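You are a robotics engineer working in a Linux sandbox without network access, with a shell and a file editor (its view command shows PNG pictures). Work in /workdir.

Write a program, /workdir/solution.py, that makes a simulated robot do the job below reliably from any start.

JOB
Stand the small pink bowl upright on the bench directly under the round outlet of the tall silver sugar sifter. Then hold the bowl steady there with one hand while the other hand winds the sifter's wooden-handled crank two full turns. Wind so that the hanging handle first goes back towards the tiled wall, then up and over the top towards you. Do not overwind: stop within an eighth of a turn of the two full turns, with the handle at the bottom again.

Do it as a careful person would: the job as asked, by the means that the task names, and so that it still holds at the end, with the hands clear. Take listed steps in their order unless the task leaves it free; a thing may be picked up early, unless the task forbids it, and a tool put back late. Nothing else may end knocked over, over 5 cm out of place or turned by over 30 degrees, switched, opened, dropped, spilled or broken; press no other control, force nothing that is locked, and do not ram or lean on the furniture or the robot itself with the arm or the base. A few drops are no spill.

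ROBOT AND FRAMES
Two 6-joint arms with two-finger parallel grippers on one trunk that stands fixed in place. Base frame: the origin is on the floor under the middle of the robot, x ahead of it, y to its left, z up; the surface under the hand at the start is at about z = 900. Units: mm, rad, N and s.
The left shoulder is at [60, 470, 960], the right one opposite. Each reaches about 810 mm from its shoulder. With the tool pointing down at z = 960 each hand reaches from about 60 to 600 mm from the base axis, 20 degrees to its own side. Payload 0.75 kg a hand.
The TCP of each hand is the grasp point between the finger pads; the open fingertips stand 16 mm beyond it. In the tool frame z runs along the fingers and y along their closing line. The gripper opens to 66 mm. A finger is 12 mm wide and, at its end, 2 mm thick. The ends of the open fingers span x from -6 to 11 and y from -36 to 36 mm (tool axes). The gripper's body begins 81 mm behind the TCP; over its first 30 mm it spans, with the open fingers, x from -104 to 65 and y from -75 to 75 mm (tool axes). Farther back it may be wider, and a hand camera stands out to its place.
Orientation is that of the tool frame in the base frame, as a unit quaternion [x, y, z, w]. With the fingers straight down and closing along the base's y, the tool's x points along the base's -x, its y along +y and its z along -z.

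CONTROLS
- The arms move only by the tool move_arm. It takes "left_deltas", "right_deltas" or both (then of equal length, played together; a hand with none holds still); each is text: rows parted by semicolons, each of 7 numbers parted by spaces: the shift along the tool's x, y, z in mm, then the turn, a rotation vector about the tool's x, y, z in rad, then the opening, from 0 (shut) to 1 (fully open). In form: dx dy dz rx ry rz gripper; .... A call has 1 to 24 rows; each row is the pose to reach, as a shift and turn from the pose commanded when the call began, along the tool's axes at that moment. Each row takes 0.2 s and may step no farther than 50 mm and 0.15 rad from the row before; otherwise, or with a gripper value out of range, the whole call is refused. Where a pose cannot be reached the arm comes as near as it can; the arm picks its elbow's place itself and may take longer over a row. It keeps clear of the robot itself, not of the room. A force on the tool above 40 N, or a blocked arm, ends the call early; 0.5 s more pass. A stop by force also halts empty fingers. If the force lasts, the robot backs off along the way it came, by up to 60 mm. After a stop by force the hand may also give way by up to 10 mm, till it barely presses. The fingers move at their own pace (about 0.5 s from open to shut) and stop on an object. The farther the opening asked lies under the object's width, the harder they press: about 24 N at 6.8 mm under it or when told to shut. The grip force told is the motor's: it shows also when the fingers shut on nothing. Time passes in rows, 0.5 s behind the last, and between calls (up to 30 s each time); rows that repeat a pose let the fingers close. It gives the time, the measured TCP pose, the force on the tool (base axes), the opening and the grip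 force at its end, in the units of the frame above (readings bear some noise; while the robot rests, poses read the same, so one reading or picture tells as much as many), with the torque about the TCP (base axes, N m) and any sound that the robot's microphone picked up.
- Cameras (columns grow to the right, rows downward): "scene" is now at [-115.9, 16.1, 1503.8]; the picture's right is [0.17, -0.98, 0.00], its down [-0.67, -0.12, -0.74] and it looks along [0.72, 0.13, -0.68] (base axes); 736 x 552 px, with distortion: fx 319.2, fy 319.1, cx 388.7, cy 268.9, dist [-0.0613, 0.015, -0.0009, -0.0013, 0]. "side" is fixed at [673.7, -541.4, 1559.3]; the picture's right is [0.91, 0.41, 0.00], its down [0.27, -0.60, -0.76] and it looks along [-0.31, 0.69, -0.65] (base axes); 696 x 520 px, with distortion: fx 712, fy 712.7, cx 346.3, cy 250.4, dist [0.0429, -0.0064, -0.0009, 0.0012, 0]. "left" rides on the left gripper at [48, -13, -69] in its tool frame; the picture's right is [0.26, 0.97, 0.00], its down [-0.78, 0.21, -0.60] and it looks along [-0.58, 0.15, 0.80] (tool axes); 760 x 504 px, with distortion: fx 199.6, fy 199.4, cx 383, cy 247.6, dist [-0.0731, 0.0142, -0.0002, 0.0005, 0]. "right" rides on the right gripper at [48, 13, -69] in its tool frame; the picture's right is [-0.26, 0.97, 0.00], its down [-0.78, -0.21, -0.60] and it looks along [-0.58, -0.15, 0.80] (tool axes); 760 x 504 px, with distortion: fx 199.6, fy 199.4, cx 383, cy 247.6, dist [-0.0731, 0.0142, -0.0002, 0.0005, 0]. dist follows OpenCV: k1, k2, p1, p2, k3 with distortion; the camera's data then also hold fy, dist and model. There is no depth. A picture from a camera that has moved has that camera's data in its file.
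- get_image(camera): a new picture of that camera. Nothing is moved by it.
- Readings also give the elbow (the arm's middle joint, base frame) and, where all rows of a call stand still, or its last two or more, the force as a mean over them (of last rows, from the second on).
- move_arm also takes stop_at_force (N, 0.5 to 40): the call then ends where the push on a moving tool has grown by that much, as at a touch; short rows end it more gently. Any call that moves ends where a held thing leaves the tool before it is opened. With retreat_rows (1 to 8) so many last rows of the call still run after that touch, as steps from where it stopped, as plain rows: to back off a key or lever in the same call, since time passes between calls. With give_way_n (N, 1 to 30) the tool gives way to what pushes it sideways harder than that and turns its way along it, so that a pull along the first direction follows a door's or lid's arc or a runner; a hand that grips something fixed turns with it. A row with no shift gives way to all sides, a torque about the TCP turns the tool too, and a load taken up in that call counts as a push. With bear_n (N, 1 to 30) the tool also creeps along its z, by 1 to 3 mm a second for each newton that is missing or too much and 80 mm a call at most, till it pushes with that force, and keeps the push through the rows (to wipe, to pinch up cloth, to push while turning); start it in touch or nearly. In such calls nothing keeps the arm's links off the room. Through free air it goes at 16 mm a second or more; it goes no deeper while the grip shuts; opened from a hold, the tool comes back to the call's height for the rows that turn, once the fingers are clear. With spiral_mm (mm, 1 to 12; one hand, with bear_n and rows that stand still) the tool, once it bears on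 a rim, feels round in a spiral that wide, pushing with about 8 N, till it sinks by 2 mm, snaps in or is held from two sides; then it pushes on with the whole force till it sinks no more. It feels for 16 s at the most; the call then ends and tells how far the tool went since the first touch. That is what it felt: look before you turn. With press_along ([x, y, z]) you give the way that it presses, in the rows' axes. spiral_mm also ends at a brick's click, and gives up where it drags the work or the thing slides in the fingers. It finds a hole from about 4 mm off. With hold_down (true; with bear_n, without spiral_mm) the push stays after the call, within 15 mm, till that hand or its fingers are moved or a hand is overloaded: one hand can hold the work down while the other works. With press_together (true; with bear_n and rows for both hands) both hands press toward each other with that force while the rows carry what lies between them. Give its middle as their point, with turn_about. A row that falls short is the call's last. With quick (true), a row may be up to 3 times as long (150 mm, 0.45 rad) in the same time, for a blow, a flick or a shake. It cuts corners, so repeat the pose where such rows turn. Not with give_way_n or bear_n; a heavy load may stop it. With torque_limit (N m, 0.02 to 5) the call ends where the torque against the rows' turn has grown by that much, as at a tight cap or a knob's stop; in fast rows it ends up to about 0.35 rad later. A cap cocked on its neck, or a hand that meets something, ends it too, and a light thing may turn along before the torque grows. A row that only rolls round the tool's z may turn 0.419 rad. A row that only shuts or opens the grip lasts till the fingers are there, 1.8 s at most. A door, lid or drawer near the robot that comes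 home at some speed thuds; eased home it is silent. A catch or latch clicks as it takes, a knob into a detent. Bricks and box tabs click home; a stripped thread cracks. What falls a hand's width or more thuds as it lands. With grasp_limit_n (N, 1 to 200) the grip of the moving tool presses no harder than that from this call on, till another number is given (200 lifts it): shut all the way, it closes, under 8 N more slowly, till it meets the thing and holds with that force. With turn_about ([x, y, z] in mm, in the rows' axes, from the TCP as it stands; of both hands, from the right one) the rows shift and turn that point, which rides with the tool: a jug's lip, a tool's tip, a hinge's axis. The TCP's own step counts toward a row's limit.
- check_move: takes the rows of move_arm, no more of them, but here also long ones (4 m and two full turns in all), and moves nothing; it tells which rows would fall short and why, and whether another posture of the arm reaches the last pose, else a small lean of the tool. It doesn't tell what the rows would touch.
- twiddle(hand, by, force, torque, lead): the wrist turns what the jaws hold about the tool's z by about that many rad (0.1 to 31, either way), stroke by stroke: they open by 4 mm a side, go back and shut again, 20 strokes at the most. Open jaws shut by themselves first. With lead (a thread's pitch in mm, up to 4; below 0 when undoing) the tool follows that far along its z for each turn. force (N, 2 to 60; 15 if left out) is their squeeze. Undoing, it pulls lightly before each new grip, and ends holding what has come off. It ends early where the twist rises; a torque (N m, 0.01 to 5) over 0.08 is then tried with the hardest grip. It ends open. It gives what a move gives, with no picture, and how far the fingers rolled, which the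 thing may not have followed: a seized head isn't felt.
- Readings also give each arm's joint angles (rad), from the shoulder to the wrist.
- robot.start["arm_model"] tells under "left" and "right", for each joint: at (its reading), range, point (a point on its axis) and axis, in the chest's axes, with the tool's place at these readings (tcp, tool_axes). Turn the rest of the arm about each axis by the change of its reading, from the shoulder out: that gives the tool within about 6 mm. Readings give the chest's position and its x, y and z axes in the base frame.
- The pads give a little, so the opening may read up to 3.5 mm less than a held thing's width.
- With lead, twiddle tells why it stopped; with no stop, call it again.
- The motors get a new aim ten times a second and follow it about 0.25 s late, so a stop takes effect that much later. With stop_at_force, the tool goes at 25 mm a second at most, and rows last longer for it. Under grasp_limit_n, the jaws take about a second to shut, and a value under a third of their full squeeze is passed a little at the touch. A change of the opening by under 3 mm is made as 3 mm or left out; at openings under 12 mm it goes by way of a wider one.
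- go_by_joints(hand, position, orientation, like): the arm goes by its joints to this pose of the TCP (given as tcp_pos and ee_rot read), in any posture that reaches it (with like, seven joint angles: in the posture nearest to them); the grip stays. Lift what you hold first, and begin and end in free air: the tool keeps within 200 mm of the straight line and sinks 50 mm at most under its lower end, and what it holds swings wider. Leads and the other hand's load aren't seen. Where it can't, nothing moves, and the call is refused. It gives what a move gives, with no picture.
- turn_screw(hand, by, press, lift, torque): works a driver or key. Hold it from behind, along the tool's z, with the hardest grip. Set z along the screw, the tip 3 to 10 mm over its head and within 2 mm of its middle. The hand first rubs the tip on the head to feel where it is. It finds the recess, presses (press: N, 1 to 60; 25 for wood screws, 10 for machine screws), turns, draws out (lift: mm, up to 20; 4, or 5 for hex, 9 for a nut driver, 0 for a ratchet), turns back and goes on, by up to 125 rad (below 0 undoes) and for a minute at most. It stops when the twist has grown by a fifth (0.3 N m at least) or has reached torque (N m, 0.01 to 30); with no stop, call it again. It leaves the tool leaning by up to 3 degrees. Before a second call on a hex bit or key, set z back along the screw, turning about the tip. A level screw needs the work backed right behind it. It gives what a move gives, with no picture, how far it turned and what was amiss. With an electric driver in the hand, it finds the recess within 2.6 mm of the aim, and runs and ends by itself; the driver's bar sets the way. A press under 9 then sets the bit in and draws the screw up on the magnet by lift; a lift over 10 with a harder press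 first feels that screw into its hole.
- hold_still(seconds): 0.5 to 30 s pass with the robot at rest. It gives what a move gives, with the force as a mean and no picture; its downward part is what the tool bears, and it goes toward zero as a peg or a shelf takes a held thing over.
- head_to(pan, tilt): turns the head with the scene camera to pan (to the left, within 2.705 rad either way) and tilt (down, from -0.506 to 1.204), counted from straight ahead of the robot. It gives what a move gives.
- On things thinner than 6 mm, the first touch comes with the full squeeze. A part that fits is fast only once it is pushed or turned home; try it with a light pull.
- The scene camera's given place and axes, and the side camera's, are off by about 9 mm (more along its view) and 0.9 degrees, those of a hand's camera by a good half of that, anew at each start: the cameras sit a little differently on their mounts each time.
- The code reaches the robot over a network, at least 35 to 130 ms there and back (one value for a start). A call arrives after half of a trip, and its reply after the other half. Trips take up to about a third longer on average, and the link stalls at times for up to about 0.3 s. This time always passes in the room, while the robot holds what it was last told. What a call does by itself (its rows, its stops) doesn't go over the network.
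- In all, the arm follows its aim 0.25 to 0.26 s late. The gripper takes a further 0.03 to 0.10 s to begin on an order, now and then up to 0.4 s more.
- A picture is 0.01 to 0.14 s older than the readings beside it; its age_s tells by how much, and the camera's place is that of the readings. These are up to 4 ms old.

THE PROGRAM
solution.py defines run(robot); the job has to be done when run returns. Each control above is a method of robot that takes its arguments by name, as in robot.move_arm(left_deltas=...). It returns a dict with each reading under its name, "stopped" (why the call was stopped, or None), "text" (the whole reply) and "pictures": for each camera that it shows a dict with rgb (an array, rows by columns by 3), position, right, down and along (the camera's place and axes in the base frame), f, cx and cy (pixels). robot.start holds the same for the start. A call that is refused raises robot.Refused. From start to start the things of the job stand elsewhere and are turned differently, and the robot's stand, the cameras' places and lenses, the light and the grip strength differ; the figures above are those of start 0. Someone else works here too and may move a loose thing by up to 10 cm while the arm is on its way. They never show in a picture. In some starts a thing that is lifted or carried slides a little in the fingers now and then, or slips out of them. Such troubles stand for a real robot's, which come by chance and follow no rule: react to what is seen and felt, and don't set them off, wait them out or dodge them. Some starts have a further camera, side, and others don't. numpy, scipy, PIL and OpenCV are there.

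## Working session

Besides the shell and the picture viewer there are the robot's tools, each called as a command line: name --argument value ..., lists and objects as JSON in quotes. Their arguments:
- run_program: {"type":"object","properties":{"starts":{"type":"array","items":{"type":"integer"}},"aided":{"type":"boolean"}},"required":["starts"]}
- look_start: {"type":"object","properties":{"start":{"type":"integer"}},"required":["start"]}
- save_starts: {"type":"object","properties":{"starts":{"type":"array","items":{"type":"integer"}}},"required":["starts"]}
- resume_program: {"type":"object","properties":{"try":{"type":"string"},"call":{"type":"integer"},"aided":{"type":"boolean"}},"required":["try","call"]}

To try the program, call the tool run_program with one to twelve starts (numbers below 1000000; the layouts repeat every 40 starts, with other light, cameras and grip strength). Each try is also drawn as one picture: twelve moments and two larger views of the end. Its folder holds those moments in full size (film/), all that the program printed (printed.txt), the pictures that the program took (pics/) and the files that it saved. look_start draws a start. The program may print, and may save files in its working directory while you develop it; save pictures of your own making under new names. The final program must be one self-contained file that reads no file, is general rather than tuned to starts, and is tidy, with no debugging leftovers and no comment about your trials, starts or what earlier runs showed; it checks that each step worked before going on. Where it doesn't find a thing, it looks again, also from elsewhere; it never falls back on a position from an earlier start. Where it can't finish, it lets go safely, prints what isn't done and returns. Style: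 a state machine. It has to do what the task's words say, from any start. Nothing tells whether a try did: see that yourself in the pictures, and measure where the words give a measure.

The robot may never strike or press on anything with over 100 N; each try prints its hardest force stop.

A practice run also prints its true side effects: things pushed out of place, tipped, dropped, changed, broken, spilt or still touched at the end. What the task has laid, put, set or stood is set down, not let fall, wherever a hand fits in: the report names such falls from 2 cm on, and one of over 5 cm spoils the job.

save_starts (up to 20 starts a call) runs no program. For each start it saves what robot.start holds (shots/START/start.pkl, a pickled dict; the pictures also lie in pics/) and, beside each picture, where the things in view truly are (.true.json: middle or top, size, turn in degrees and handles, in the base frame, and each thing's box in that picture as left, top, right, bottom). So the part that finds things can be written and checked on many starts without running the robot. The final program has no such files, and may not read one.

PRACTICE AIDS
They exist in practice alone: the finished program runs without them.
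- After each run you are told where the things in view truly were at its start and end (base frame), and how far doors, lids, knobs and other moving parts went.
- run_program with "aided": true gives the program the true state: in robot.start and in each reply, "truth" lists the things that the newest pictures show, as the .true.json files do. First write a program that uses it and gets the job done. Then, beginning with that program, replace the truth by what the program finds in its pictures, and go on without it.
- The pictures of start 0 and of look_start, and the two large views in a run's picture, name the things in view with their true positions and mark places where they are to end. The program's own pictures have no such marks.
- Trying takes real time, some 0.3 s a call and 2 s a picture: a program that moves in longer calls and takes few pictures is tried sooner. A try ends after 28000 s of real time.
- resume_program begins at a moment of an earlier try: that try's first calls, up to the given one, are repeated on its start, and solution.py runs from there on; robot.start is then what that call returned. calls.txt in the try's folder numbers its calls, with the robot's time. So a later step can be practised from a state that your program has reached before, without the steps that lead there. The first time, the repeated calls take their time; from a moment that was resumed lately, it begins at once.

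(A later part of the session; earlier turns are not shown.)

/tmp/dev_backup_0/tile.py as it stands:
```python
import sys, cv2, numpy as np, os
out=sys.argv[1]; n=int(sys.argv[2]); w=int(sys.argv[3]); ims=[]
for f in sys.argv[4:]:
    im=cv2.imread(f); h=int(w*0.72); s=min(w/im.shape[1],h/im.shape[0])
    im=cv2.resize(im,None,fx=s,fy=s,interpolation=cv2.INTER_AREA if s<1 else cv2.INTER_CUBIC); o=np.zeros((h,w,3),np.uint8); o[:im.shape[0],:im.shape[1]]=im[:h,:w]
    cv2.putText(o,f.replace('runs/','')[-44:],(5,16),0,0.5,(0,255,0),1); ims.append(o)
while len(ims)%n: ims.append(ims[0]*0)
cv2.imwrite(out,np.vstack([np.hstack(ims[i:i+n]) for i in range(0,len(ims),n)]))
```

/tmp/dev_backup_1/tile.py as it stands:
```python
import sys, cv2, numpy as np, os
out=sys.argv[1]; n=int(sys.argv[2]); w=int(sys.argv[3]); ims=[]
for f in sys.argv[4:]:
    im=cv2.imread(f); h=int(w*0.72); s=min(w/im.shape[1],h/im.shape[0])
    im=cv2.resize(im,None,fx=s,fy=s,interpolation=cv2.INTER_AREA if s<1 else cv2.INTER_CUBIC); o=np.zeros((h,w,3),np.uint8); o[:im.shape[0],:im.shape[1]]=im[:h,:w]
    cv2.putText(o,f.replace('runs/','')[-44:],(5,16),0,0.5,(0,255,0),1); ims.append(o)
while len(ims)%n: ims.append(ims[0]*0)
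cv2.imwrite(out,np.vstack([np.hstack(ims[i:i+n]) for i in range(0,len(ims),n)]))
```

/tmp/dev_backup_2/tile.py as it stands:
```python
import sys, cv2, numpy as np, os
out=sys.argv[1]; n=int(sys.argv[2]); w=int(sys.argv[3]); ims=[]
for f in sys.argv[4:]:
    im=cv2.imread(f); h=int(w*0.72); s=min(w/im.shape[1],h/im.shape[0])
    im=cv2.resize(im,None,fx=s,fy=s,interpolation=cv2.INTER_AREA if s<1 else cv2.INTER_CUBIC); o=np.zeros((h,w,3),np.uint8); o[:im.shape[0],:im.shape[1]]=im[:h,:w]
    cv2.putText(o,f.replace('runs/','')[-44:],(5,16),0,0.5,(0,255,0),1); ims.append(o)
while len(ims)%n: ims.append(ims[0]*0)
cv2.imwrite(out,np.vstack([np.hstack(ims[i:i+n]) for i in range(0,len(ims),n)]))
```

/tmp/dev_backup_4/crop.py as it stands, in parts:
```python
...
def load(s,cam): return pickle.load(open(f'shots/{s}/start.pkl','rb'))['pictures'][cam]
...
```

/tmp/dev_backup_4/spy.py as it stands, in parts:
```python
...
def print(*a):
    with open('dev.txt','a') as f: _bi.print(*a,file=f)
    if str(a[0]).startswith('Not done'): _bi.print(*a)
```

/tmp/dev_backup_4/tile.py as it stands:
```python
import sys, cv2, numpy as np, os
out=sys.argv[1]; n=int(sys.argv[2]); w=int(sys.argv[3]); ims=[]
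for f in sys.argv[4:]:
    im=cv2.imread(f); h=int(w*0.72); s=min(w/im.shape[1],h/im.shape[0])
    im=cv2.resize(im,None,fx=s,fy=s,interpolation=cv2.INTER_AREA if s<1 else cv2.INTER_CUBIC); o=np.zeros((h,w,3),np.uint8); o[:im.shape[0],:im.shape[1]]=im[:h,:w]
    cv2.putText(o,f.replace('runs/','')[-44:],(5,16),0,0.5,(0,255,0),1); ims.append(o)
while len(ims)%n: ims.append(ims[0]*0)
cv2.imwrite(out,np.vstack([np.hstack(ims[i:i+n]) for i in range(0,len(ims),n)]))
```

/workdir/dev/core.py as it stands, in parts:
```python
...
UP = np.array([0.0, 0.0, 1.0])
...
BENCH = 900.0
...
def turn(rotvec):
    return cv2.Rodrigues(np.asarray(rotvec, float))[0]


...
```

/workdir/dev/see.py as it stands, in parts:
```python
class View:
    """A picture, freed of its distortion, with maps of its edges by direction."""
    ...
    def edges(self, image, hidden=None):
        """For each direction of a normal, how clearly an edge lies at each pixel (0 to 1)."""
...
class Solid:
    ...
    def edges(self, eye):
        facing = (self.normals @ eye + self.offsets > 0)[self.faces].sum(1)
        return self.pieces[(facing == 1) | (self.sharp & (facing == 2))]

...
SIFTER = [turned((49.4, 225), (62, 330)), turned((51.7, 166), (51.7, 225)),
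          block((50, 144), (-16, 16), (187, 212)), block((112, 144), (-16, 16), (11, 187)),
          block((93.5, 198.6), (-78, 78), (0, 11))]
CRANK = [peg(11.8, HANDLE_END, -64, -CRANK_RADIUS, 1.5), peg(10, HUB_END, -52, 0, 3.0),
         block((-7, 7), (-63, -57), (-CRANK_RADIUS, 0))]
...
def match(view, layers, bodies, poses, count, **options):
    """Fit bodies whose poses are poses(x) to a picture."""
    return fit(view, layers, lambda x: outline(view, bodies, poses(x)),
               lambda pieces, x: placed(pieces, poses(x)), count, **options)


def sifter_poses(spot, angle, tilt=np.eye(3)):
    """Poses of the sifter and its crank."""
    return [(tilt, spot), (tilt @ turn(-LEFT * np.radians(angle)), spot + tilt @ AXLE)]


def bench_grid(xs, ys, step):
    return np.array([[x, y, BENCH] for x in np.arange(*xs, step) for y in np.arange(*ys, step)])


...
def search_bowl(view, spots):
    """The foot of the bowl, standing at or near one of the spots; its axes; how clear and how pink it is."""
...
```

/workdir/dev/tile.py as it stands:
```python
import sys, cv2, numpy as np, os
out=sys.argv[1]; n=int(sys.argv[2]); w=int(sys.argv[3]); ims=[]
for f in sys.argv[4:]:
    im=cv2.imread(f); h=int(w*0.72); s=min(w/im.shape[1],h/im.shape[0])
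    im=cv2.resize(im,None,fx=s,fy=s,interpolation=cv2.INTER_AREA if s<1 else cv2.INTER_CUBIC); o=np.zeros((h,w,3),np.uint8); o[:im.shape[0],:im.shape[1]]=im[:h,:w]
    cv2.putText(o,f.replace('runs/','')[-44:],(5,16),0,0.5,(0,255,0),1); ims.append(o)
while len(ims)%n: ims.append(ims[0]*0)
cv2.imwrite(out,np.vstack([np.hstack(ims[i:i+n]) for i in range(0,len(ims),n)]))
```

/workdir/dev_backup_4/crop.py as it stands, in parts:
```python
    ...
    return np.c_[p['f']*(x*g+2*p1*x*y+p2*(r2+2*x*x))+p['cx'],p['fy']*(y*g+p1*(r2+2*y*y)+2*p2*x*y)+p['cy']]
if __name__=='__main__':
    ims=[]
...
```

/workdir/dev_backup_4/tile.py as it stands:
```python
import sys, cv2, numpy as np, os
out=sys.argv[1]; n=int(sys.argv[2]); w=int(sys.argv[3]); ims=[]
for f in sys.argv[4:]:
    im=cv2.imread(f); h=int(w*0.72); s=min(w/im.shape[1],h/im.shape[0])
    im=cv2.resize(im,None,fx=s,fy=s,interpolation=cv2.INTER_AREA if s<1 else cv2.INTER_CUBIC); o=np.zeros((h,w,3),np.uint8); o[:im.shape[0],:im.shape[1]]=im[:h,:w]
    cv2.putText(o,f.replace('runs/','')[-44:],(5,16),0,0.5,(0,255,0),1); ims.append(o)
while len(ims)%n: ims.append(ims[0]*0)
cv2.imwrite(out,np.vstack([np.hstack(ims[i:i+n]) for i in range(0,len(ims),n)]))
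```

```bash
cd /workdir && python dev/tile.py /tmp/a.png 2 760 runs/037_start84/pics/{078,081,083,235}_left.png; for n in 074 078 081 083 235; do python -c "
import json;d=json.load(open('runs/037_start84/pics/${n}_left.json'));print(d['position'],d['along'])"; done; grep -A12 "== check_bowl" runs/038_start84/dev.txt | tail -13 | cut -c1-150
```

```text
[584.9, 169.6, 1045.1] [0.146, -0.3141, -0.9381]
[585.6, 168.3, 1037.4] [0.1486, -0.3164, -0.9369]
[585.8, 168.5, 1037.4] [0.1465, -0.3188, -0.9365]
[581.6, 169.2, 1038.0] [0.1501, -0.3207, -0.9352]
[540.8, 189.2, 1080.4] [0.1503, -0.3188, -0.9358]
== check_bowl  call 63 t=77
  65 l z [-1. -3.  0.] [ 0.3 -0.4  1. ] clear 0.56 n 365 spot [-12.  -1.  -4.]
  65 bowl [572. 122. 924.] tilt 2 clear 0.54 pink 0.72 | tilt 0 err [-12.  -2.  -4.] | gap 30.4
miss [ 6.2 -6.1 -0. ]
== hold_bowl  call 65 t=78
  67 l z [-1. -2.  0.] [ 0.4 -0.3  1. ] clear 0.55 n 357 spot [-12.  -3.  -4.]
  67 bowl [575. 120. 923.] tilt 1 clear 0.36 pink 0.78 | tilt 0 err [-10.  -5.  -5.] | gap 3.6
miss [ 3.1 -4.6  0. ]
  69 l z [-0.  0. -0.] [ 0.1 -0.3  0.2] clear 0.51 n 352 spot [-13.  -4.  -4.]
  69 bowl [578. 116. 923.] tilt 2 clear 0.36 pink 0.77 | tilt 0 err [-10.  -6.  -5.] | gap 3.6
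miss [-0.6 -0.   0. ]
== face_crank  call 69 t=86
== find_crank  call 79 t=97
```

View /tmp/a.png

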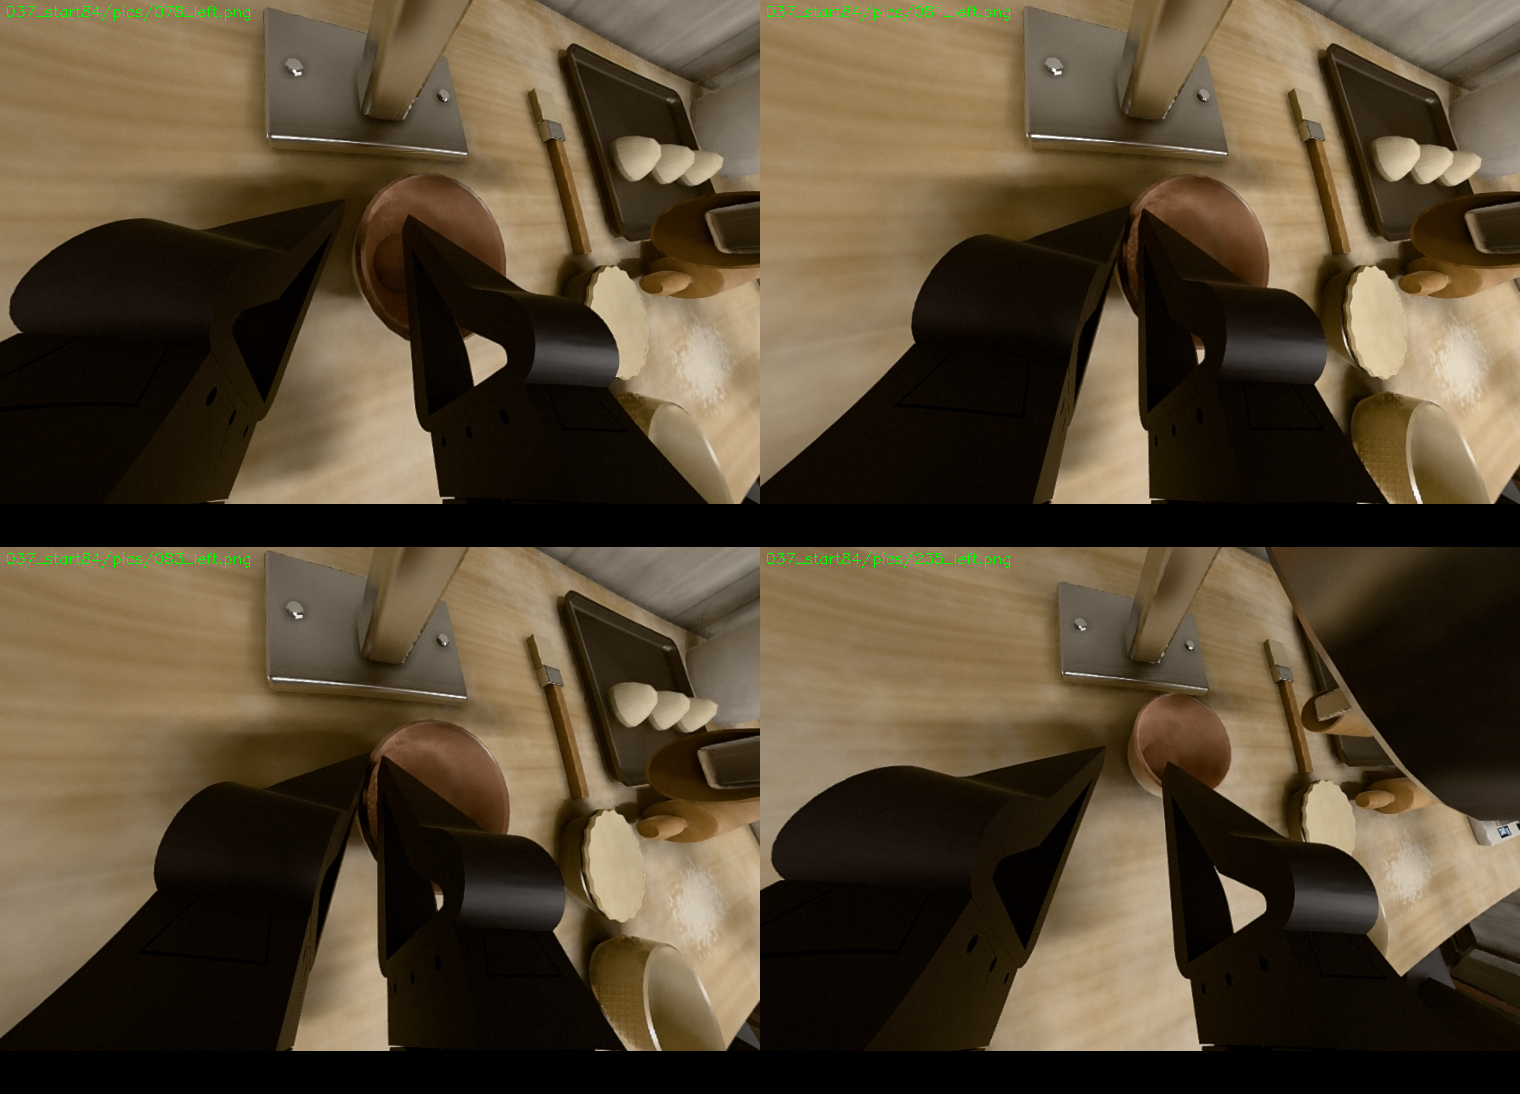

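```bash
cd /workdir && cat > dev/meas.py <<'E'
import sys,json,cv2,numpy as np
exec(open('/workdir/dev/final_v1.txt').read())
np.set_printoptions(precision=1,suppress=True)
def load(f):
    d=json.load(open(f.replace('.png','.json'))); d['rgb']=cv2.imread(f)[:,:,::-1].copy(); return View(d)
def measure(f,spot):
    v=load(f); L=v.edges(v.log,v.dark)
    def poses(x):
        lean=turn(x[3:]*0.04); return sifter_poses(v.position+lean@(spot+8*x[:3]-v.position),0,lean)
    x,c,_=match(v,L,[SIFTER,CRANK],poses,6,blurs=(8,6,5,4,3,2.5,2,1.5,1,.7,.5,.5),tries=12000)
    lean,seen=poses(x)[0]
    v.position=spot+lean.T@(v.position-seen); v.axes=lean.T@v.axes
    foot,axes,cl,p=search_bowl(v,bench_grid((-30,30),(-30,30),1.)+spot-BENCH*UP)
    print(f,'%.2f %.2f'%(c,cl),foot+(axes[:,2]-UP)*56-spot,x)
if __name__=='__main__':
    spot=np.array([float(sys.argv[1]),float(sys.argv[2]),900])
    for f in sys.argv[3:]: measure(f,spot)
E
python dev/meas.py 590 120 runs/037_start84/pics/{074,078,081,083,235}_left.png;  python dev/meas.py 640 120 $(ls runs/037_start88/pics/*_left.png | tail -5)
```

```text
runs/037_start84/pics/074_left.png 0.51 0.41 [10.9 -7.6  1.7] [-1.  -1.3  0.3  0.7 -1.5 -0.3]
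runs/037_start84/pics/078_left.png 0.49 0.56 [ 5.9 -3.2 -1.3] [-0.7 -0.6  0.3  0.3 -1.2 -0.8]
runs/037_start84/pics/081_left.png 0.50 0.42 [ 5.5 -1.3 -0.6] [-0.9 -1.   0.4  0.6 -1.2 -0.5]
runs/037_start84/pics/083_left.png 0.49 0.41 [-0.2 -3.9  0.8] [-0.7 -0.7  0.4  0.5 -1.1 -0.9]
runs/037_start84/pics/235_left.png 0.45 0.63 [ 4.9 -5.1  0.4] [-0.2 -1.2  0.2  0.5 -0.9 -0.5]
runs/037_start88/pics/076_left.png 0.50 0.38 [ 8.1 -6.   8.9] [-0.7 -0.9  1.1  0.9 -1.2 -0.8]
runs/037_start88/pics/079_left.png 0.49 0.41 [ 6.5 -9.2  4.3] [-0.6 -0.8  1.1  0.8 -1.1 -0.9]
runs/037_start88/pics/083_left.png 0.58 0.63 [ 0.8 -4.2  0. ] [-0.7 -0.8  1.   0.7 -1.1 -0.9]
runs/037_start88/pics/086_left.png 0.56 0.49 [-1.2 -2.4  1.2] [-0.7 -0.7  0.9  0.6 -1.2 -1. ]
runs/037_start88/pics/333_left.png 0.53 0.69 [ 1.5 -6.8 -0.7] [-0.8 -0.9  1.2  1.  -1.1 -1. ]
```

run_program --starts '[1003,1008,1013,1020,1023,1026,1027,1032,1033,1043,1060,1063]' --aided true

```text
start 1003: the program ran to its end; ended at 569 s after 405 calls; force stops 1, the hardest at 40 N; side effects: none; picture: runs/039_start1003/film.png
truly, at the start (base frame, mm): small bowl middle [605.0, 58.0, 928.0], turned 4.0 degrees; sugar sifter stand top [690.0, 70.0, 900.0], turned 180.0 degrees; sugar sifter crank middle [690.0, -15.0, 1033.0], turned to 0.0 degrees (shut 0.0, open 360.0); egg wash bowl middle [490.0, -150.0, 920.0], turned 180.0 degrees; plum pastry middle [469.0, 260.0, 915.0]; chilled pie in its tin middle [612.0, -150.0, 915.0], turned 180.0 degrees
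truly, at the end (base frame, mm): small bowl middle [681.0, 82.0, 928.0], turned 5.0 degrees; sugar sifter stand top [690.0, 70.0, 900.0], turned 180.0 degrees; sugar sifter crank middle [685.0, -15.0, 1033.0], turned to 715.8 degrees (shut 0.0, open 360.0); dough ball middle [810.0, -330.0, 919.0]; glazing brush middle [785.0, -160.0, 906.0], turned -90.0 degrees; plum pastry middle [469.0, 260.0, 915.0]; chilled pie in its tin middle [612.0, -150.0, 915.0], turned 180.0 degrees; dough ball middle [810.0, -450.0, 920.0]; baking tray middle [840.0, -450.0, 908.0], turned -90.0 degrees; poppy seed mill crank middle [690.0, 395.0, 1033.0], turned to 0.0 degrees (shut 0.0, open 360.0); rolling pin middle [630.0, -450.0, 928.0], turned -90.0 degrees; egg wash bowl middle [490.0, -150.0, 920.0], turned 180.0 degrees; dough ball middle [810.0, -570.0, 919.0]; small steel bowl middle [690.0, 480.0, 930.0], turned 180.0 degrees
truly, parts that move: sugar sifter crank turns from 0 (shut) to 360 (open) degrees: 0 at the start, -2.6 to 715.8 on the way, 715.8 at the end; poppy seed mill crank turns from 0 (shut) to 360 (open) degrees: 0 at the start, 0 to 0 on the way, 0 at the end; nozzle drawer slides from 0 (shut) to 370 (open) mm: 0 at the start, 0 to 0 on the way, 0 at the end

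start 1008: the program ran to its end; ended at 348 s after 280 calls; force stops 0; side effects: none; picture: runs/039_start1008/film.png
truly, at the start (base frame, mm): small bowl middle [380.0, 189.0, 928.0], turned 65.0 degrees; sugar sifter stand top [640.0, 120.0, 900.0], turned 180.0 degrees; sugar sifter crank middle [640.0, 35.0, 1033.0], turned to 0.0 degrees (shut 0.0, open 360.0); egg wash bowl middle [440.0, -100.0, 920.0], turned 180.0 degrees; plum pastry middle [419.0, 310.0, 915.0]; chilled pie in its tin middle [562.0, -100.0, 915.0], turned 180.0 degrees; poppy seed mill crank middle [640.0, 445.0, 1033.0], turned to 0.0 degrees (shut 0.0, open 360.0)
truly, at the end (base frame, mm): small bowl middle [640.0, 121.0, 928.0], turned 94.0 degrees; sugar sifter stand top [640.0, 120.0, 900.0], turned 180.0 degrees; sugar sifter crank middle [640.0, 35.0, 1033.0], turned to 719.9 degrees (shut 0.0, open 360.0); glazing brush middle [735.0, -110.0, 906.0], turned -90.0 degrees; dough ball middle [760.0, -280.0, 919.0]; plum pastry middle [419.0, 310.0, 915.0]; chilled pie in its tin middle [562.0, -100.0, 915.0], turned 180.0 degrees; dough ball middle [760.0, -400.0, 920.0]; baking tray middle [790.0, -400.0, 908.0], turned -90.0 degrees; poppy seed mill crank middle [640.0, 445.0, 1033.0], turned to 0.0 degrees (shut 0.0, open 360.0); rolling pin middle [580.0, -400.0, 928.0], turned -90.0 degrees; egg wash bowl middle [440.0, -100.0, 920.0], turned 180.0 degrees; dough ball middle [760.0, -520.0, 919.0]; small steel bowl middle [640.0, 530.0, 930.0], turned 180.0 degrees
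truly, parts that move: sugar sifter crank turns from 0 (shut) to 360 (open) degrees: 0 at the start, -0.8 to 719.9 on the way, 719.9 at the end; poppy seed mill crank turns from 0 (shut) to 360 (open) degrees: 0 at the start, 0 to 0 on the way, 0 at the end; nozzle drawer slides from 0 (shut) to 370 (open) mm: 0 at the start, 0 to 0 on the way, 0 at the end

start 1013: the program ran to its end; ended at 324 s after 260 calls; force stops 0; side effects: none; picture: runs/039_start1013/film.png
truly, at the start (base frame, mm): small bowl middle [479.0, 102.0, 928.0], turned -119.0 degrees; sugar sifter stand top [640.0, 120.0, 900.0], turned -180.0 degrees; sugar sifter crank middle [640.0, 35.0, 1033.0], turned to 0.0 degrees (shut 0.0, open 360.0); plum pastry middle [419.0, 310.0, 915.0]; egg wash bowl middle [440.0, -100.0, 920.0], turned 180.0 degrees; chilled pie in its tin middle [562.0, -100.0, 915.0], turned 180.0 degrees; poppy seed mill crank middle [640.0, 445.0, 1033.0], turned to 0.0 degrees (shut 0.0, open 360.0)
truly, at the end (base frame, mm): small bowl middle [642.0, 120.0, 928.0], turned -107.0 degrees; sugar sifter stand top [640.0, 120.0, 900.0], turned -180.0 degrees; sugar sifter crank middle [647.0, 35.0, 1034.0], turned to 726.4 degrees (shut 0.0, open 360.0); glazing brush middle [735.0, -110.0, 906.0], turned -90.0 degrees; dough ball middle [760.0, -280.0, 919.0]; chilled pie in its tin middle [562.0, -100.0, 915.0], turned 180.0 degrees; plum pastry middle [419.0, 310.0, 915.0]; dough ball middle [760.0, -400.0, 920.0]; baking tray middle [790.0, -400.0, 908.0], turned -90.0 degrees; poppy seed mill crank middle [640.0, 445.0, 1033.0], turned to 0.0 degrees (shut 0.0, open 360.0); rolling pin middle [580.0, -400.0, 928.0], turned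 -90.0 degrees; egg wash bowl middle [440.0, -100.0, 920.0], turned 180.0 degrees; dough ball middle [760.0, -520.0, 919.0]; small steel bowl middle [640.0, 530.0, 930.0], turned 180.0 degrees; nozzle drawer middle [431.0, -300.0, 697.0], slid to 0.0 (shut 0.0, open 370.0)
truly, parts that move: sugar sifter crank turns from 0 (shut) to 360 (open) degrees: 0 at the start, -0.1 to 726.4 on the way, 726.4 at the end; poppy seed mill crank turns from 0 (shut) to 360 (open) degrees: 0 at the start, 0 to 0 on the way, 0 at the end; nozzle drawer slides from 0 (shut) to 370 (open) mm: 0 at the start, 0 to 0 on the way, 0 at the end

start 1020: the program ran to its end; ended at 575 s after 406 calls; force stops 0; side effects: none; picture: runs/039_start1020/film.png
truly, at the start (base frame, mm): small bowl middle [602.0, 29.0, 928.0], turned -127.0 degrees; sugar sifter stand top [690.0, 70.0, 900.0], turned 180.0 degrees; sugar sifter crank middle [690.0, -15.0, 1033.0], turned to 0.0 degrees (shut 0.0, open 360.0); plum pastry middle [469.0, 260.0, 915.0]; egg wash bowl middle [490.0, -150.0, 920.0], turned 180.0 degrees; chilled pie in its tin middle [612.0, -150.0, 915.0], turned 180.0 degrees
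truly, at the end (base frame, mm): small bowl middle [687.0, 70.0, 928.0], turned -106.0 degrees; sugar sifter stand top [690.0, 70.0, 900.0], turned 180.0 degrees; sugar sifter crank middle [690.0, -15.0, 1033.0], turned to 719.7 degrees (shut 0.0, open 360.0); dough ball middle [810.0, -330.0, 919.0]; glazing brush middle [785.0, -160.0, 906.0], turned -90.0 degrees; plum pastry middle [469.0, 260.0, 915.0]; chilled pie in its tin middle [612.0, -150.0, 915.0], turned 180.0 degrees; dough ball middle [810.0, -450.0, 920.0]; baking tray middle [840.0, -450.0, 908.0], turned -90.0 degrees; rolling pin middle [630.0, -450.0, 928.0], turned -90.0 degrees; poppy seed mill crank middle [690.0, 395.0, 1033.0], turned to 0.0 degrees (shut 0.0, open 360.0); egg wash bowl middle [490.0, -150.0, 920.0], turned 180.0 degrees; dough ball middle [810.0, -570.0, 919.0]; small steel bowl middle [690.0, 480.0, 930.0], turned 180.0 degrees; nozzle drawer middle [481.0, -350.0, 697.0], slid to 0.0 (shut 0.0, open 370.0)
truly, parts that move: sugar sifter crank turns from 0 (shut) to 360 (open) degrees: 0 at the start, -2.3 to 719.7 on the way, 719.7 at the end; poppy seed mill crank turns from 0 (shut) to 360 (open) degrees: 0 at the start, 0 to 0 on the way, 0 at the end; nozzle drawer slides from 0 (shut) to 370 (open) mm: 0 at the start, 0 to 0 on the way, 0 at the end

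start 1023: the program ran to its end; ended at 465 s after 357 calls; force stops 3, the hardest at 40 N; side effects: none; picture: runs/039_start1023/film.png
truly, at the start (base frame, mm): small bowl middle [552.0, 70.0, 928.0], turned 147.0 degrees; sugar sifter stand top [690.0, 70.0, 900.0], turned -180.0 degrees; sugar sifter crank middle [690.0, -15.0, 1033.0], turned to 0.0 degrees (shut 0.0, open 360.0); poppy seed tin lid middle [490.0, 620.0, 1010.0], turned -90.0 degrees; poppy seed tin middle [490.0, 620.0, 950.0], turned -90.0 degrees; bread roll middle [460.0, 900.0, 917.0]; egg wash bowl middle [490.0, -150.0, 920.0], turned 180.0 degrees; jam filler lever middle [658.0, 747.0, 1108.0], turned to -0.0 degrees (shut 0.0, open 45.0); chilled pie in its tin middle [612.0, -150.0, 915.0], turned 180.0 degrees
truly, at the end (base frame, mm): small bowl middle [692.0, 69.0, 928.0], turned 153.0 degrees; sugar sifter stand top [690.0, 70.0, 900.0], turned -180.0 degrees; sugar sifter crank middle [689.0, -15.0, 1033.0], turned to 719.4 degrees (shut 0.0, open 360.0); dough ball middle [810.0, -330.0, 919.0]; glazing brush middle [785.0, -160.0, 906.0], turned -90.0 degrees; plum pastry middle [469.0, 260.0, 915.0]; chilled pie in its tin middle [612.0, -150.0, 915.0], turned 180.0 degrees; dough ball middle [810.0, -450.0, 920.0]; baking tray middle [840.0, -450.0, 908.0], turned -90.0 degrees; rolling pin middle [630.0, -450.0, 928.0], turned -90.0 degrees; poppy seed mill crank middle [690.0, 395.0, 1033.0], turned to 0.0 degrees (shut 0.0, open 360.0); egg wash bowl middle [490.0, -150.0, 920.0], turned 180.0 degrees; dough ball middle [810.0, -570.0, 919.0]; small steel bowl middle [690.0, 480.0, 930.0], turned 180.0 degrees; nozzle drawer middle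 [481.0, -350.0, 697.0], slid to 0.0 (shut 0.0, open 370.0)
truly, parts that move: sugar sifter crank turns from 0 (shut) to 360 (open) degrees: 0 at the start, -3.2 to 719.5 on the way, 719.4 at the end; jam filler lever turns from 0 (shut) to 45 (open) degrees: -0 at the start, -0 to -0 on the way, -0 at the end; poppy seed mill crank turns from 0 (shut) to 360 (open) degrees: 0 at the start, 0 to 0 on the way, 0 at the end; nozzle drawer slides from 0 (shut) to 370 (open) mm: 0 at the start, 0 to 0 on the way, 0 at the end

start 1026: the program ran to its end; ended at 333 s after 255 calls; force stops 0; side effects: none; picture: runs/039_start1026/film.png
truly, at the start (base frame, mm): small bowl middle [545.0, 70.0, 928.0], turned 11.0 degrees; sugar sifter stand top [640.0, 120.0, 900.0], turned -180.0 degrees; sugar sifter crank middle [640.0, 35.0, 1033.0], turned to 0.0 degrees (shut 0.0, open 360.0); egg wash bowl middle [440.0, -100.0, 920.0], turned 180.0 degrees; plum pastry middle [419.0, 310.0, 915.0]; chilled pie in its tin middle [562.0, -100.0, 915.0], turned 180.0 degrees; poppy seed mill crank middle [640.0, 445.0, 1033.0], turned to 0.0 degrees (shut 0.0, open 360.0)
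truly, at the end (base frame, mm): small bowl middle [641.0, 119.0, 928.0], turned 31.0 degrees; sugar sifter stand top [640.0, 120.0, 900.0], turned -180.0 degrees; sugar sifter crank middle [639.0, 35.0, 1033.0], turned to 719.3 degrees (shut 0.0, open 360.0); glazing brush middle [735.0, -110.0, 906.0], turned -90.0 degrees; dough ball middle [760.0, -280.0, 919.0]; plum pastry middle [419.0, 310.0, 915.0]; chilled pie in its tin middle [562.0, -100.0, 915.0], turned 180.0 degrees; dough ball middle [760.0, -400.0, 920.0]; baking tray middle [790.0, -400.0, 908.0], turned -90.0 degrees; poppy seed mill crank middle [640.0, 445.0, 1033.0], turned to 0.0 degrees (shut 0.0, open 360.0); rolling pin middle [580.0, -400.0, 928.0], turned -90.0 degrees; egg wash bowl middle [440.0, -100.0, 920.0], turned 180.0 degrees; dough ball middle [760.0, -520.0, 919.0]; small steel bowl middle [640.0, 530.0, 930.0], turned 180.0 degrees
truly, parts that move: sugar sifter crank turns from 0 (shut) to 360 (open) degrees: 0 at the start, -2.5 to 719.4 on the way, 719.3 at the end; poppy seed mill crank turns from 0 (shut) to 360 (open) degrees: 0 at the start, 0 to 0 on the way, 0 at the end; nozzle drawer slides from 0 (shut) to 370 (open) mm: 0 at the start, 0 to 0 on the way, 0 at the end

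start 1027: the program ran to its end; ended at 361 s after 289 calls; force stops 0; side effects: none; picture: runs/039_start1027/film.png
truly, at the start (base frame, mm): small bowl middle [432.0, 100.0, 928.0], turned 107.0 degrees; sugar sifter stand top [640.0, 120.0, 900.0], turned -180.0 degrees; sugar sifter crank middle [640.0, 35.0, 1033.0], turned to 0.0 degrees (shut 0.0, open 360.0); egg wash bowl middle [440.0, -100.0, 920.0], turned 180.0 degrees; plum pastry middle [419.0, 310.0, 915.0]; chilled pie in its tin middle [562.0, -100.0, 915.0], turned 180.0 degrees
truly, at the end (base frame, mm): small bowl middle [649.0, 122.0, 928.0], turned 132.0 degrees; sugar sifter stand top [640.0, 120.0, 900.0], turned -180.0 degrees; sugar sifter crank middle [638.0, 35.0, 1033.0], turned to 717.9 degrees (shut 0.0, open 360.0); dough ball middle [760.0, -280.0, 919.0]; glazing brush middle [735.0, -110.0, 906.0], turned -90.0 degrees; plum pastry middle [419.0, 310.0, 915.0]; chilled pie in its tin middle [562.0, -100.0, 915.0], turned 180.0 degrees; dough ball middle [760.0, -400.0, 920.0]; poppy seed mill crank middle [640.0, 445.0, 1033.0], turned to 0.0 degrees (shut 0.0, open 360.0); baking tray middle [790.0, -400.0, 908.0], turned -90.0 degrees; rolling pin middle [580.0, -400.0, 928.0], turned -90.0 degrees; egg wash bowl middle [440.0, -100.0, 920.0], turned 180.0 degrees; dough ball middle [760.0, -520.0, 919.0]; small steel bowl middle [640.0, 530.0, 930.0], turned 180.0 degrees
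truly, parts that move: sugar sifter crank turns from 0 (shut) to 360 (open) degrees: 0 at the start, -3.7 to 718.2 on the way, 717.9 at the end; poppy seed mill crank turns from 0 (shut) to 360 (open) degrees: 0 at the start, 0 to 0 on the way, 0 at the end; nozzle drawer slides from 0 (shut) to 370 (open) mm: 0 at the start, 0 to 0 on the way, 0 at the end

start 1032: the program ran to its end; ended at 331 s after 256 calls; force stops 0; side effects: none; picture: runs/039_start1032/film.png
truly, at the start (base frame, mm): small bowl middle [525.0, 46.0, 928.0], turned -155.0 degrees; sugar sifter stand top [640.0, 120.0, 900.0], turned 180.0 degrees; sugar sifter crank middle [640.0, 35.0, 1033.0], turned to 0.0 degrees (shut 0.0, open 360.0); egg wash bowl middle [440.0, -100.0, 920.0], turned 180.0 degrees; plum pastry middle [419.0, 310.0, 915.0]; chilled pie in its tin middle [562.0, -100.0, 915.0], turned 180.0 degrees
truly, at the end (base frame, mm): small bowl middle [639.0, 118.0, 928.0], turned -128.0 degrees; sugar sifter stand top [640.0, 120.0, 900.0], turned 180.0 degrees; sugar sifter crank middle [646.0, 35.0, 1034.0], turned to 725.3 degrees (shut 0.0, open 360.0); glazing brush middle [735.0, -110.0, 906.0], turned -90.0 degrees; dough ball middle [760.0, -280.0, 919.0]; plum pastry middle [419.0, 310.0, 915.0]; chilled pie in its tin middle [562.0, -100.0, 915.0], turned 180.0 degrees; dough ball middle [760.0, -400.0, 920.0]; baking tray middle [790.0, -400.0, 908.0], turned -90.0 degrees; poppy seed mill crank middle [640.0, 445.0, 1033.0], turned to 0.0 degrees (shut 0.0, open 360.0); rolling pin middle [580.0, -400.0, 928.0], turned -90.0 degrees; egg wash bowl middle [440.0, -100.0, 920.0], turned 180.0 degrees; dough ball middle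 [760.0, -520.0, 919.0]; small steel bowl middle [640.0, 530.0, 930.0], turned 180.0 degrees
truly, parts that move: sugar sifter crank turns from 0 (shut) to 360 (open) degrees: 0 at the start, -4.4 to 725.3 on the way, 725.3 at the end; poppy seed mill crank turns from 0 (shut) to 360 (open) degrees: 0 at the start, 0 to 0 on the way, 0 at the end; nozzle drawer slides from 0 (shut) to 370 (open) mm: 0 at the start, 0 to 0 on the way, 0 at the end

start 1033: the program ran to its end; ended at 391 s after 303 calls; force stops 0; side effects: none; picture: runs/039_start1033/film.png
truly, at the start (base frame, mm): small bowl middle [580.0, 74.0, 928.0], turned -139.0 degrees; sugar sifter stand top [690.0, 70.0, 900.0], turned 180.0 degrees; sugar sifter crank middle [690.0, -15.0, 1033.0], turned to 0.0 degrees (shut 0.0, open 360.0); egg wash bowl middle [490.0, -150.0, 920.0], turned 180.0 degrees; plum pastry middle [469.0, 260.0, 915.0]; chilled pie in its tin middle [612.0, -150.0, 915.0], turned 180.0 degrees
truly, at the end (base frame, mm): small bowl middle [686.0, 76.0, 928.0], turned -131.0 degrees; sugar sifter stand top [690.0, 70.0, 900.0], turned 180.0 degrees; sugar sifter crank middle [756.0, -15.0, 1107.0], turned to 96.4 degrees (shut 0.0, open 360.0); dough ball middle [810.0, -330.0, 919.0]; glazing brush middle [785.0, -160.0, 906.0], turned -90.0 degrees; plum pastry middle [469.0, 260.0, 915.0]; chilled pie in its tin middle [612.0, -150.0, 915.0], turned 180.0 degrees; dough ball middle [810.0, -450.0, 920.0]; baking tray middle [840.0, -450.0, 908.0], turned -90.0 degrees; poppy seed mill crank middle [690.0, 395.0, 1033.0], turned to 0.0 degrees (shut 0.0, open 360.0); rolling pin middle [630.0, -450.0, 928.0], turned -90.0 degrees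; egg wash bowl middle [490.0, -150.0, 920.0], turned 180.0 degrees; dough ball middle [810.0, -570.0, 919.0]; small steel bowl middle [690.0, 480.0, 930.0], turned 180.0 degrees
truly, parts that move: sugar sifter crank turns from 0 (shut) to 360 (open) degrees: 0 at the start, -1.3 to 96.4 on the way, 96.4 at the end; poppy seed mill crank turns from 0 (shut) to 360 (open) degrees: 0 at the start, 0 to 0 on the way, 0 at the end; nozzle drawer slides from 0 (shut) to 370 (open) mm: 0 at the start, 0 to 0 on the way, 0 at the end
Not done: the handle is out of reach, and the hub slips in the fingers. The crank has gone 97 of 720 degrees.

start 1043: the program ran to its end; ended at 566 s after 430 calls; force stops 2, the hardest at 40 N; side effects: none; picture: runs/039_start1043/film.png
truly, at the start (base frame, mm): small bowl middle [605.0, 58.0, 928.0], turned 4.0 degrees; sugar sifter stand top [690.0, 70.0, 900.0], turned -180.0 degrees; sugar sifter crank middle [690.0, -15.0, 1033.0], turned to 0.0 degrees (shut 0.0, open 360.0); egg wash bowl middle [490.0, -150.0, 920.0], turned 180.0 degrees; plum pastry middle [469.0, 260.0, 915.0]; chilled pie in its tin middle [612.0, -150.0, 915.0], turned 180.0 degrees
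truly, at the end (base frame, mm): small bowl middle [689.0, 77.0, 928.0], turned 10.0 degrees; sugar sifter stand top [690.0, 70.0, 900.0], turned -180.0 degrees; sugar sifter crank middle [688.0, -15.0, 1033.0], turned to 718.5 degrees (shut 0.0, open 360.0); dough ball middle [810.0, -330.0, 919.0]; glazing brush middle [785.0, -160.0, 906.0], turned -90.0 degrees; plum pastry middle [469.0, 260.0, 915.0]; chilled pie in its tin middle [612.0, -150.0, 915.0], turned 180.0 degrees; dough ball middle [810.0, -450.0, 920.0]; poppy seed mill crank middle [690.0, 395.0, 1033.0], turned to 0.0 degrees (shut 0.0, open 360.0); baking tray middle [840.0, -450.0, 908.0], turned -90.0 degrees; rolling pin middle [630.0, -450.0, 928.0], turned -90.0 degrees; egg wash bowl middle [490.0, -150.0, 920.0], turned 180.0 degrees; small steel bowl middle [690.0, 480.0, 930.0], turned 180.0 degrees; dough ball middle [810.0, -570.0, 919.0]
truly, parts that move: sugar sifter crank turns from 0 (shut) to 360 (open) degrees: 0 at the start, -5 to 718.7 on the way, 718.5 at the end; poppy seed mill crank turns from 0 (shut) to 360 (open) degrees: 0 at the start, 0 to 0 on the way, 0 at the end; nozzle drawer slides from 0 (shut) to 370 (open) mm: 0 at the start, 0 to 0 on the way, 0 at the end

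start 1060: the program ran to its end; ended at 461 s after 356 calls; force stops 1, the hardest at 40 N; side effects: none; picture: runs/039_start1060/film.png
truly, at the start (base frame, mm): small bowl middle [602.0, 29.0, 928.0], turned -127.0 degrees; sugar sifter stand top [690.0, 70.0, 900.0], turned 180.0 degrees; sugar sifter crank middle [690.0, -15.0, 1033.0], turned to 0.0 degrees (shut 0.0, open 360.0); egg wash bowl middle [490.0, -150.0, 920.0], turned 180.0 degrees; plum pastry middle [469.0, 260.0, 915.0]; chilled pie in its tin middle [612.0, -150.0, 915.0], turned 180.0 degrees
truly, at the end (base frame, mm): small bowl middle [688.0, 72.0, 928.0], turned -130.0 degrees; sugar sifter stand top [690.0, 70.0, 900.0], turned 180.0 degrees; sugar sifter crank middle [690.0, -15.0, 1033.0], turned to 720.0 degrees (shut 0.0, open 360.0); dough ball middle [810.0, -330.0, 919.0]; glazing brush middle [785.0, -160.0, 906.0], turned -90.0 degrees; chilled pie in its tin middle [612.0, -150.0, 915.0], turned 180.0 degrees; plum pastry middle [469.0, 260.0, 915.0]; dough ball middle [810.0, -450.0, 920.0]; baking tray middle [840.0, -450.0, 908.0], turned -90.0 degrees; rolling pin middle [630.0, -450.0, 928.0], turned -90.0 degrees; poppy seed mill crank middle [690.0, 395.0, 1033.0], turned to 0.0 degrees (shut 0.0, open 360.0); egg wash bowl middle [490.0, -150.0, 920.0], turned 180.0 degrees; dough ball middle [810.0, -570.0, 919.0]; small steel bowl middle [690.0, 480.0, 930.0], turned 180.0 degrees; nozzle drawer middle [481.0, -350.0, 697.0], slid to 0.0 (shut 0.0, open 370.0)
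truly, parts that move: sugar sifter crank turns from 0 (shut) to 360 (open) degrees: 0 at the start, -2.3 to 720 on the way, 720 at the end; poppy seed mill crank turns from 0 (shut) to 360 (open) degrees: 0 at the start, 0 to 0 on the way, 0 at the end; nozzle drawer slides from 0 (shut) to 370 (open) mm: 0 at the start, 0 to 0 on the way, 0 at the end

start 1063: the program ran to its end; ended at 519 s after 378 calls; force stops 0; side effects: none; picture: runs/039_start1063/film.png
truly, at the start (base frame, mm): small bowl middle [552.0, 70.0, 928.0], turned 147.0 degrees; sugar sifter stand top [690.0, 70.0, 900.0], turned -180.0 degrees; sugar sifter crank middle [690.0, -15.0, 1033.0], turned to 0.0 degrees (shut 0.0, open 360.0); egg wash bowl middle [490.0, -150.0, 920.0], turned 180.0 degrees; plum pastry middle [469.0, 260.0, 915.0]; chilled pie in its tin middle [612.0, -150.0, 915.0], turned 180.0 degrees
truly, at the end (base frame, mm): small bowl middle [691.0, 72.0, 928.0], turned 161.0 degrees; sugar sifter stand top [690.0, 70.0, 900.0], turned -180.0 degrees; sugar sifter crank middle [691.0, -15.0, 1033.0], turned to 721.2 degrees (shut 0.0, open 360.0); dough ball middle [810.0, -330.0, 919.0]; glazing brush middle [785.0, -160.0, 906.0], turned -90.0 degrees; plum pastry middle [469.0, 260.0, 915.0]; chilled pie in its tin middle [612.0, -150.0, 915.0], turned 180.0 degrees; dough ball middle [810.0, -450.0, 920.0]; baking tray middle [840.0, -450.0, 908.0], turned -90.0 degrees; rolling pin middle [630.0, -450.0, 928.0], turned -90.0 degrees; poppy seed mill crank middle [690.0, 395.0, 1033.0], turned to 0.0 degrees (shut 0.0, open 360.0); egg wash bowl middle [490.0, -150.0, 920.0], turned 180.0 degrees; dough ball middle [810.0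, -570.0, 919.0]; small steel bowl middle [690.0, 480.0, 930.0], turned 180.0 degrees; nozzle drawer middle [481.0, -350.0, 697.0], slid to 0.0 (shut 0.0, open 370.0)
truly, parts that move: sugar sifter crank turns from 0 (shut) to 360 (open) degrees: 0 at the start, -2.8 to 721.2 on the way, 721.2 at the end; poppy seed mill crank turns from 0 (shut) to 360 (open) degrees: 0 at the start, 0 to 0 on the way, 0 at the end; nozzle drawer slides from 0 (shut) to 370 (open) mm: 0 at the start, 0 to 0 on the way, 0 at the end
```

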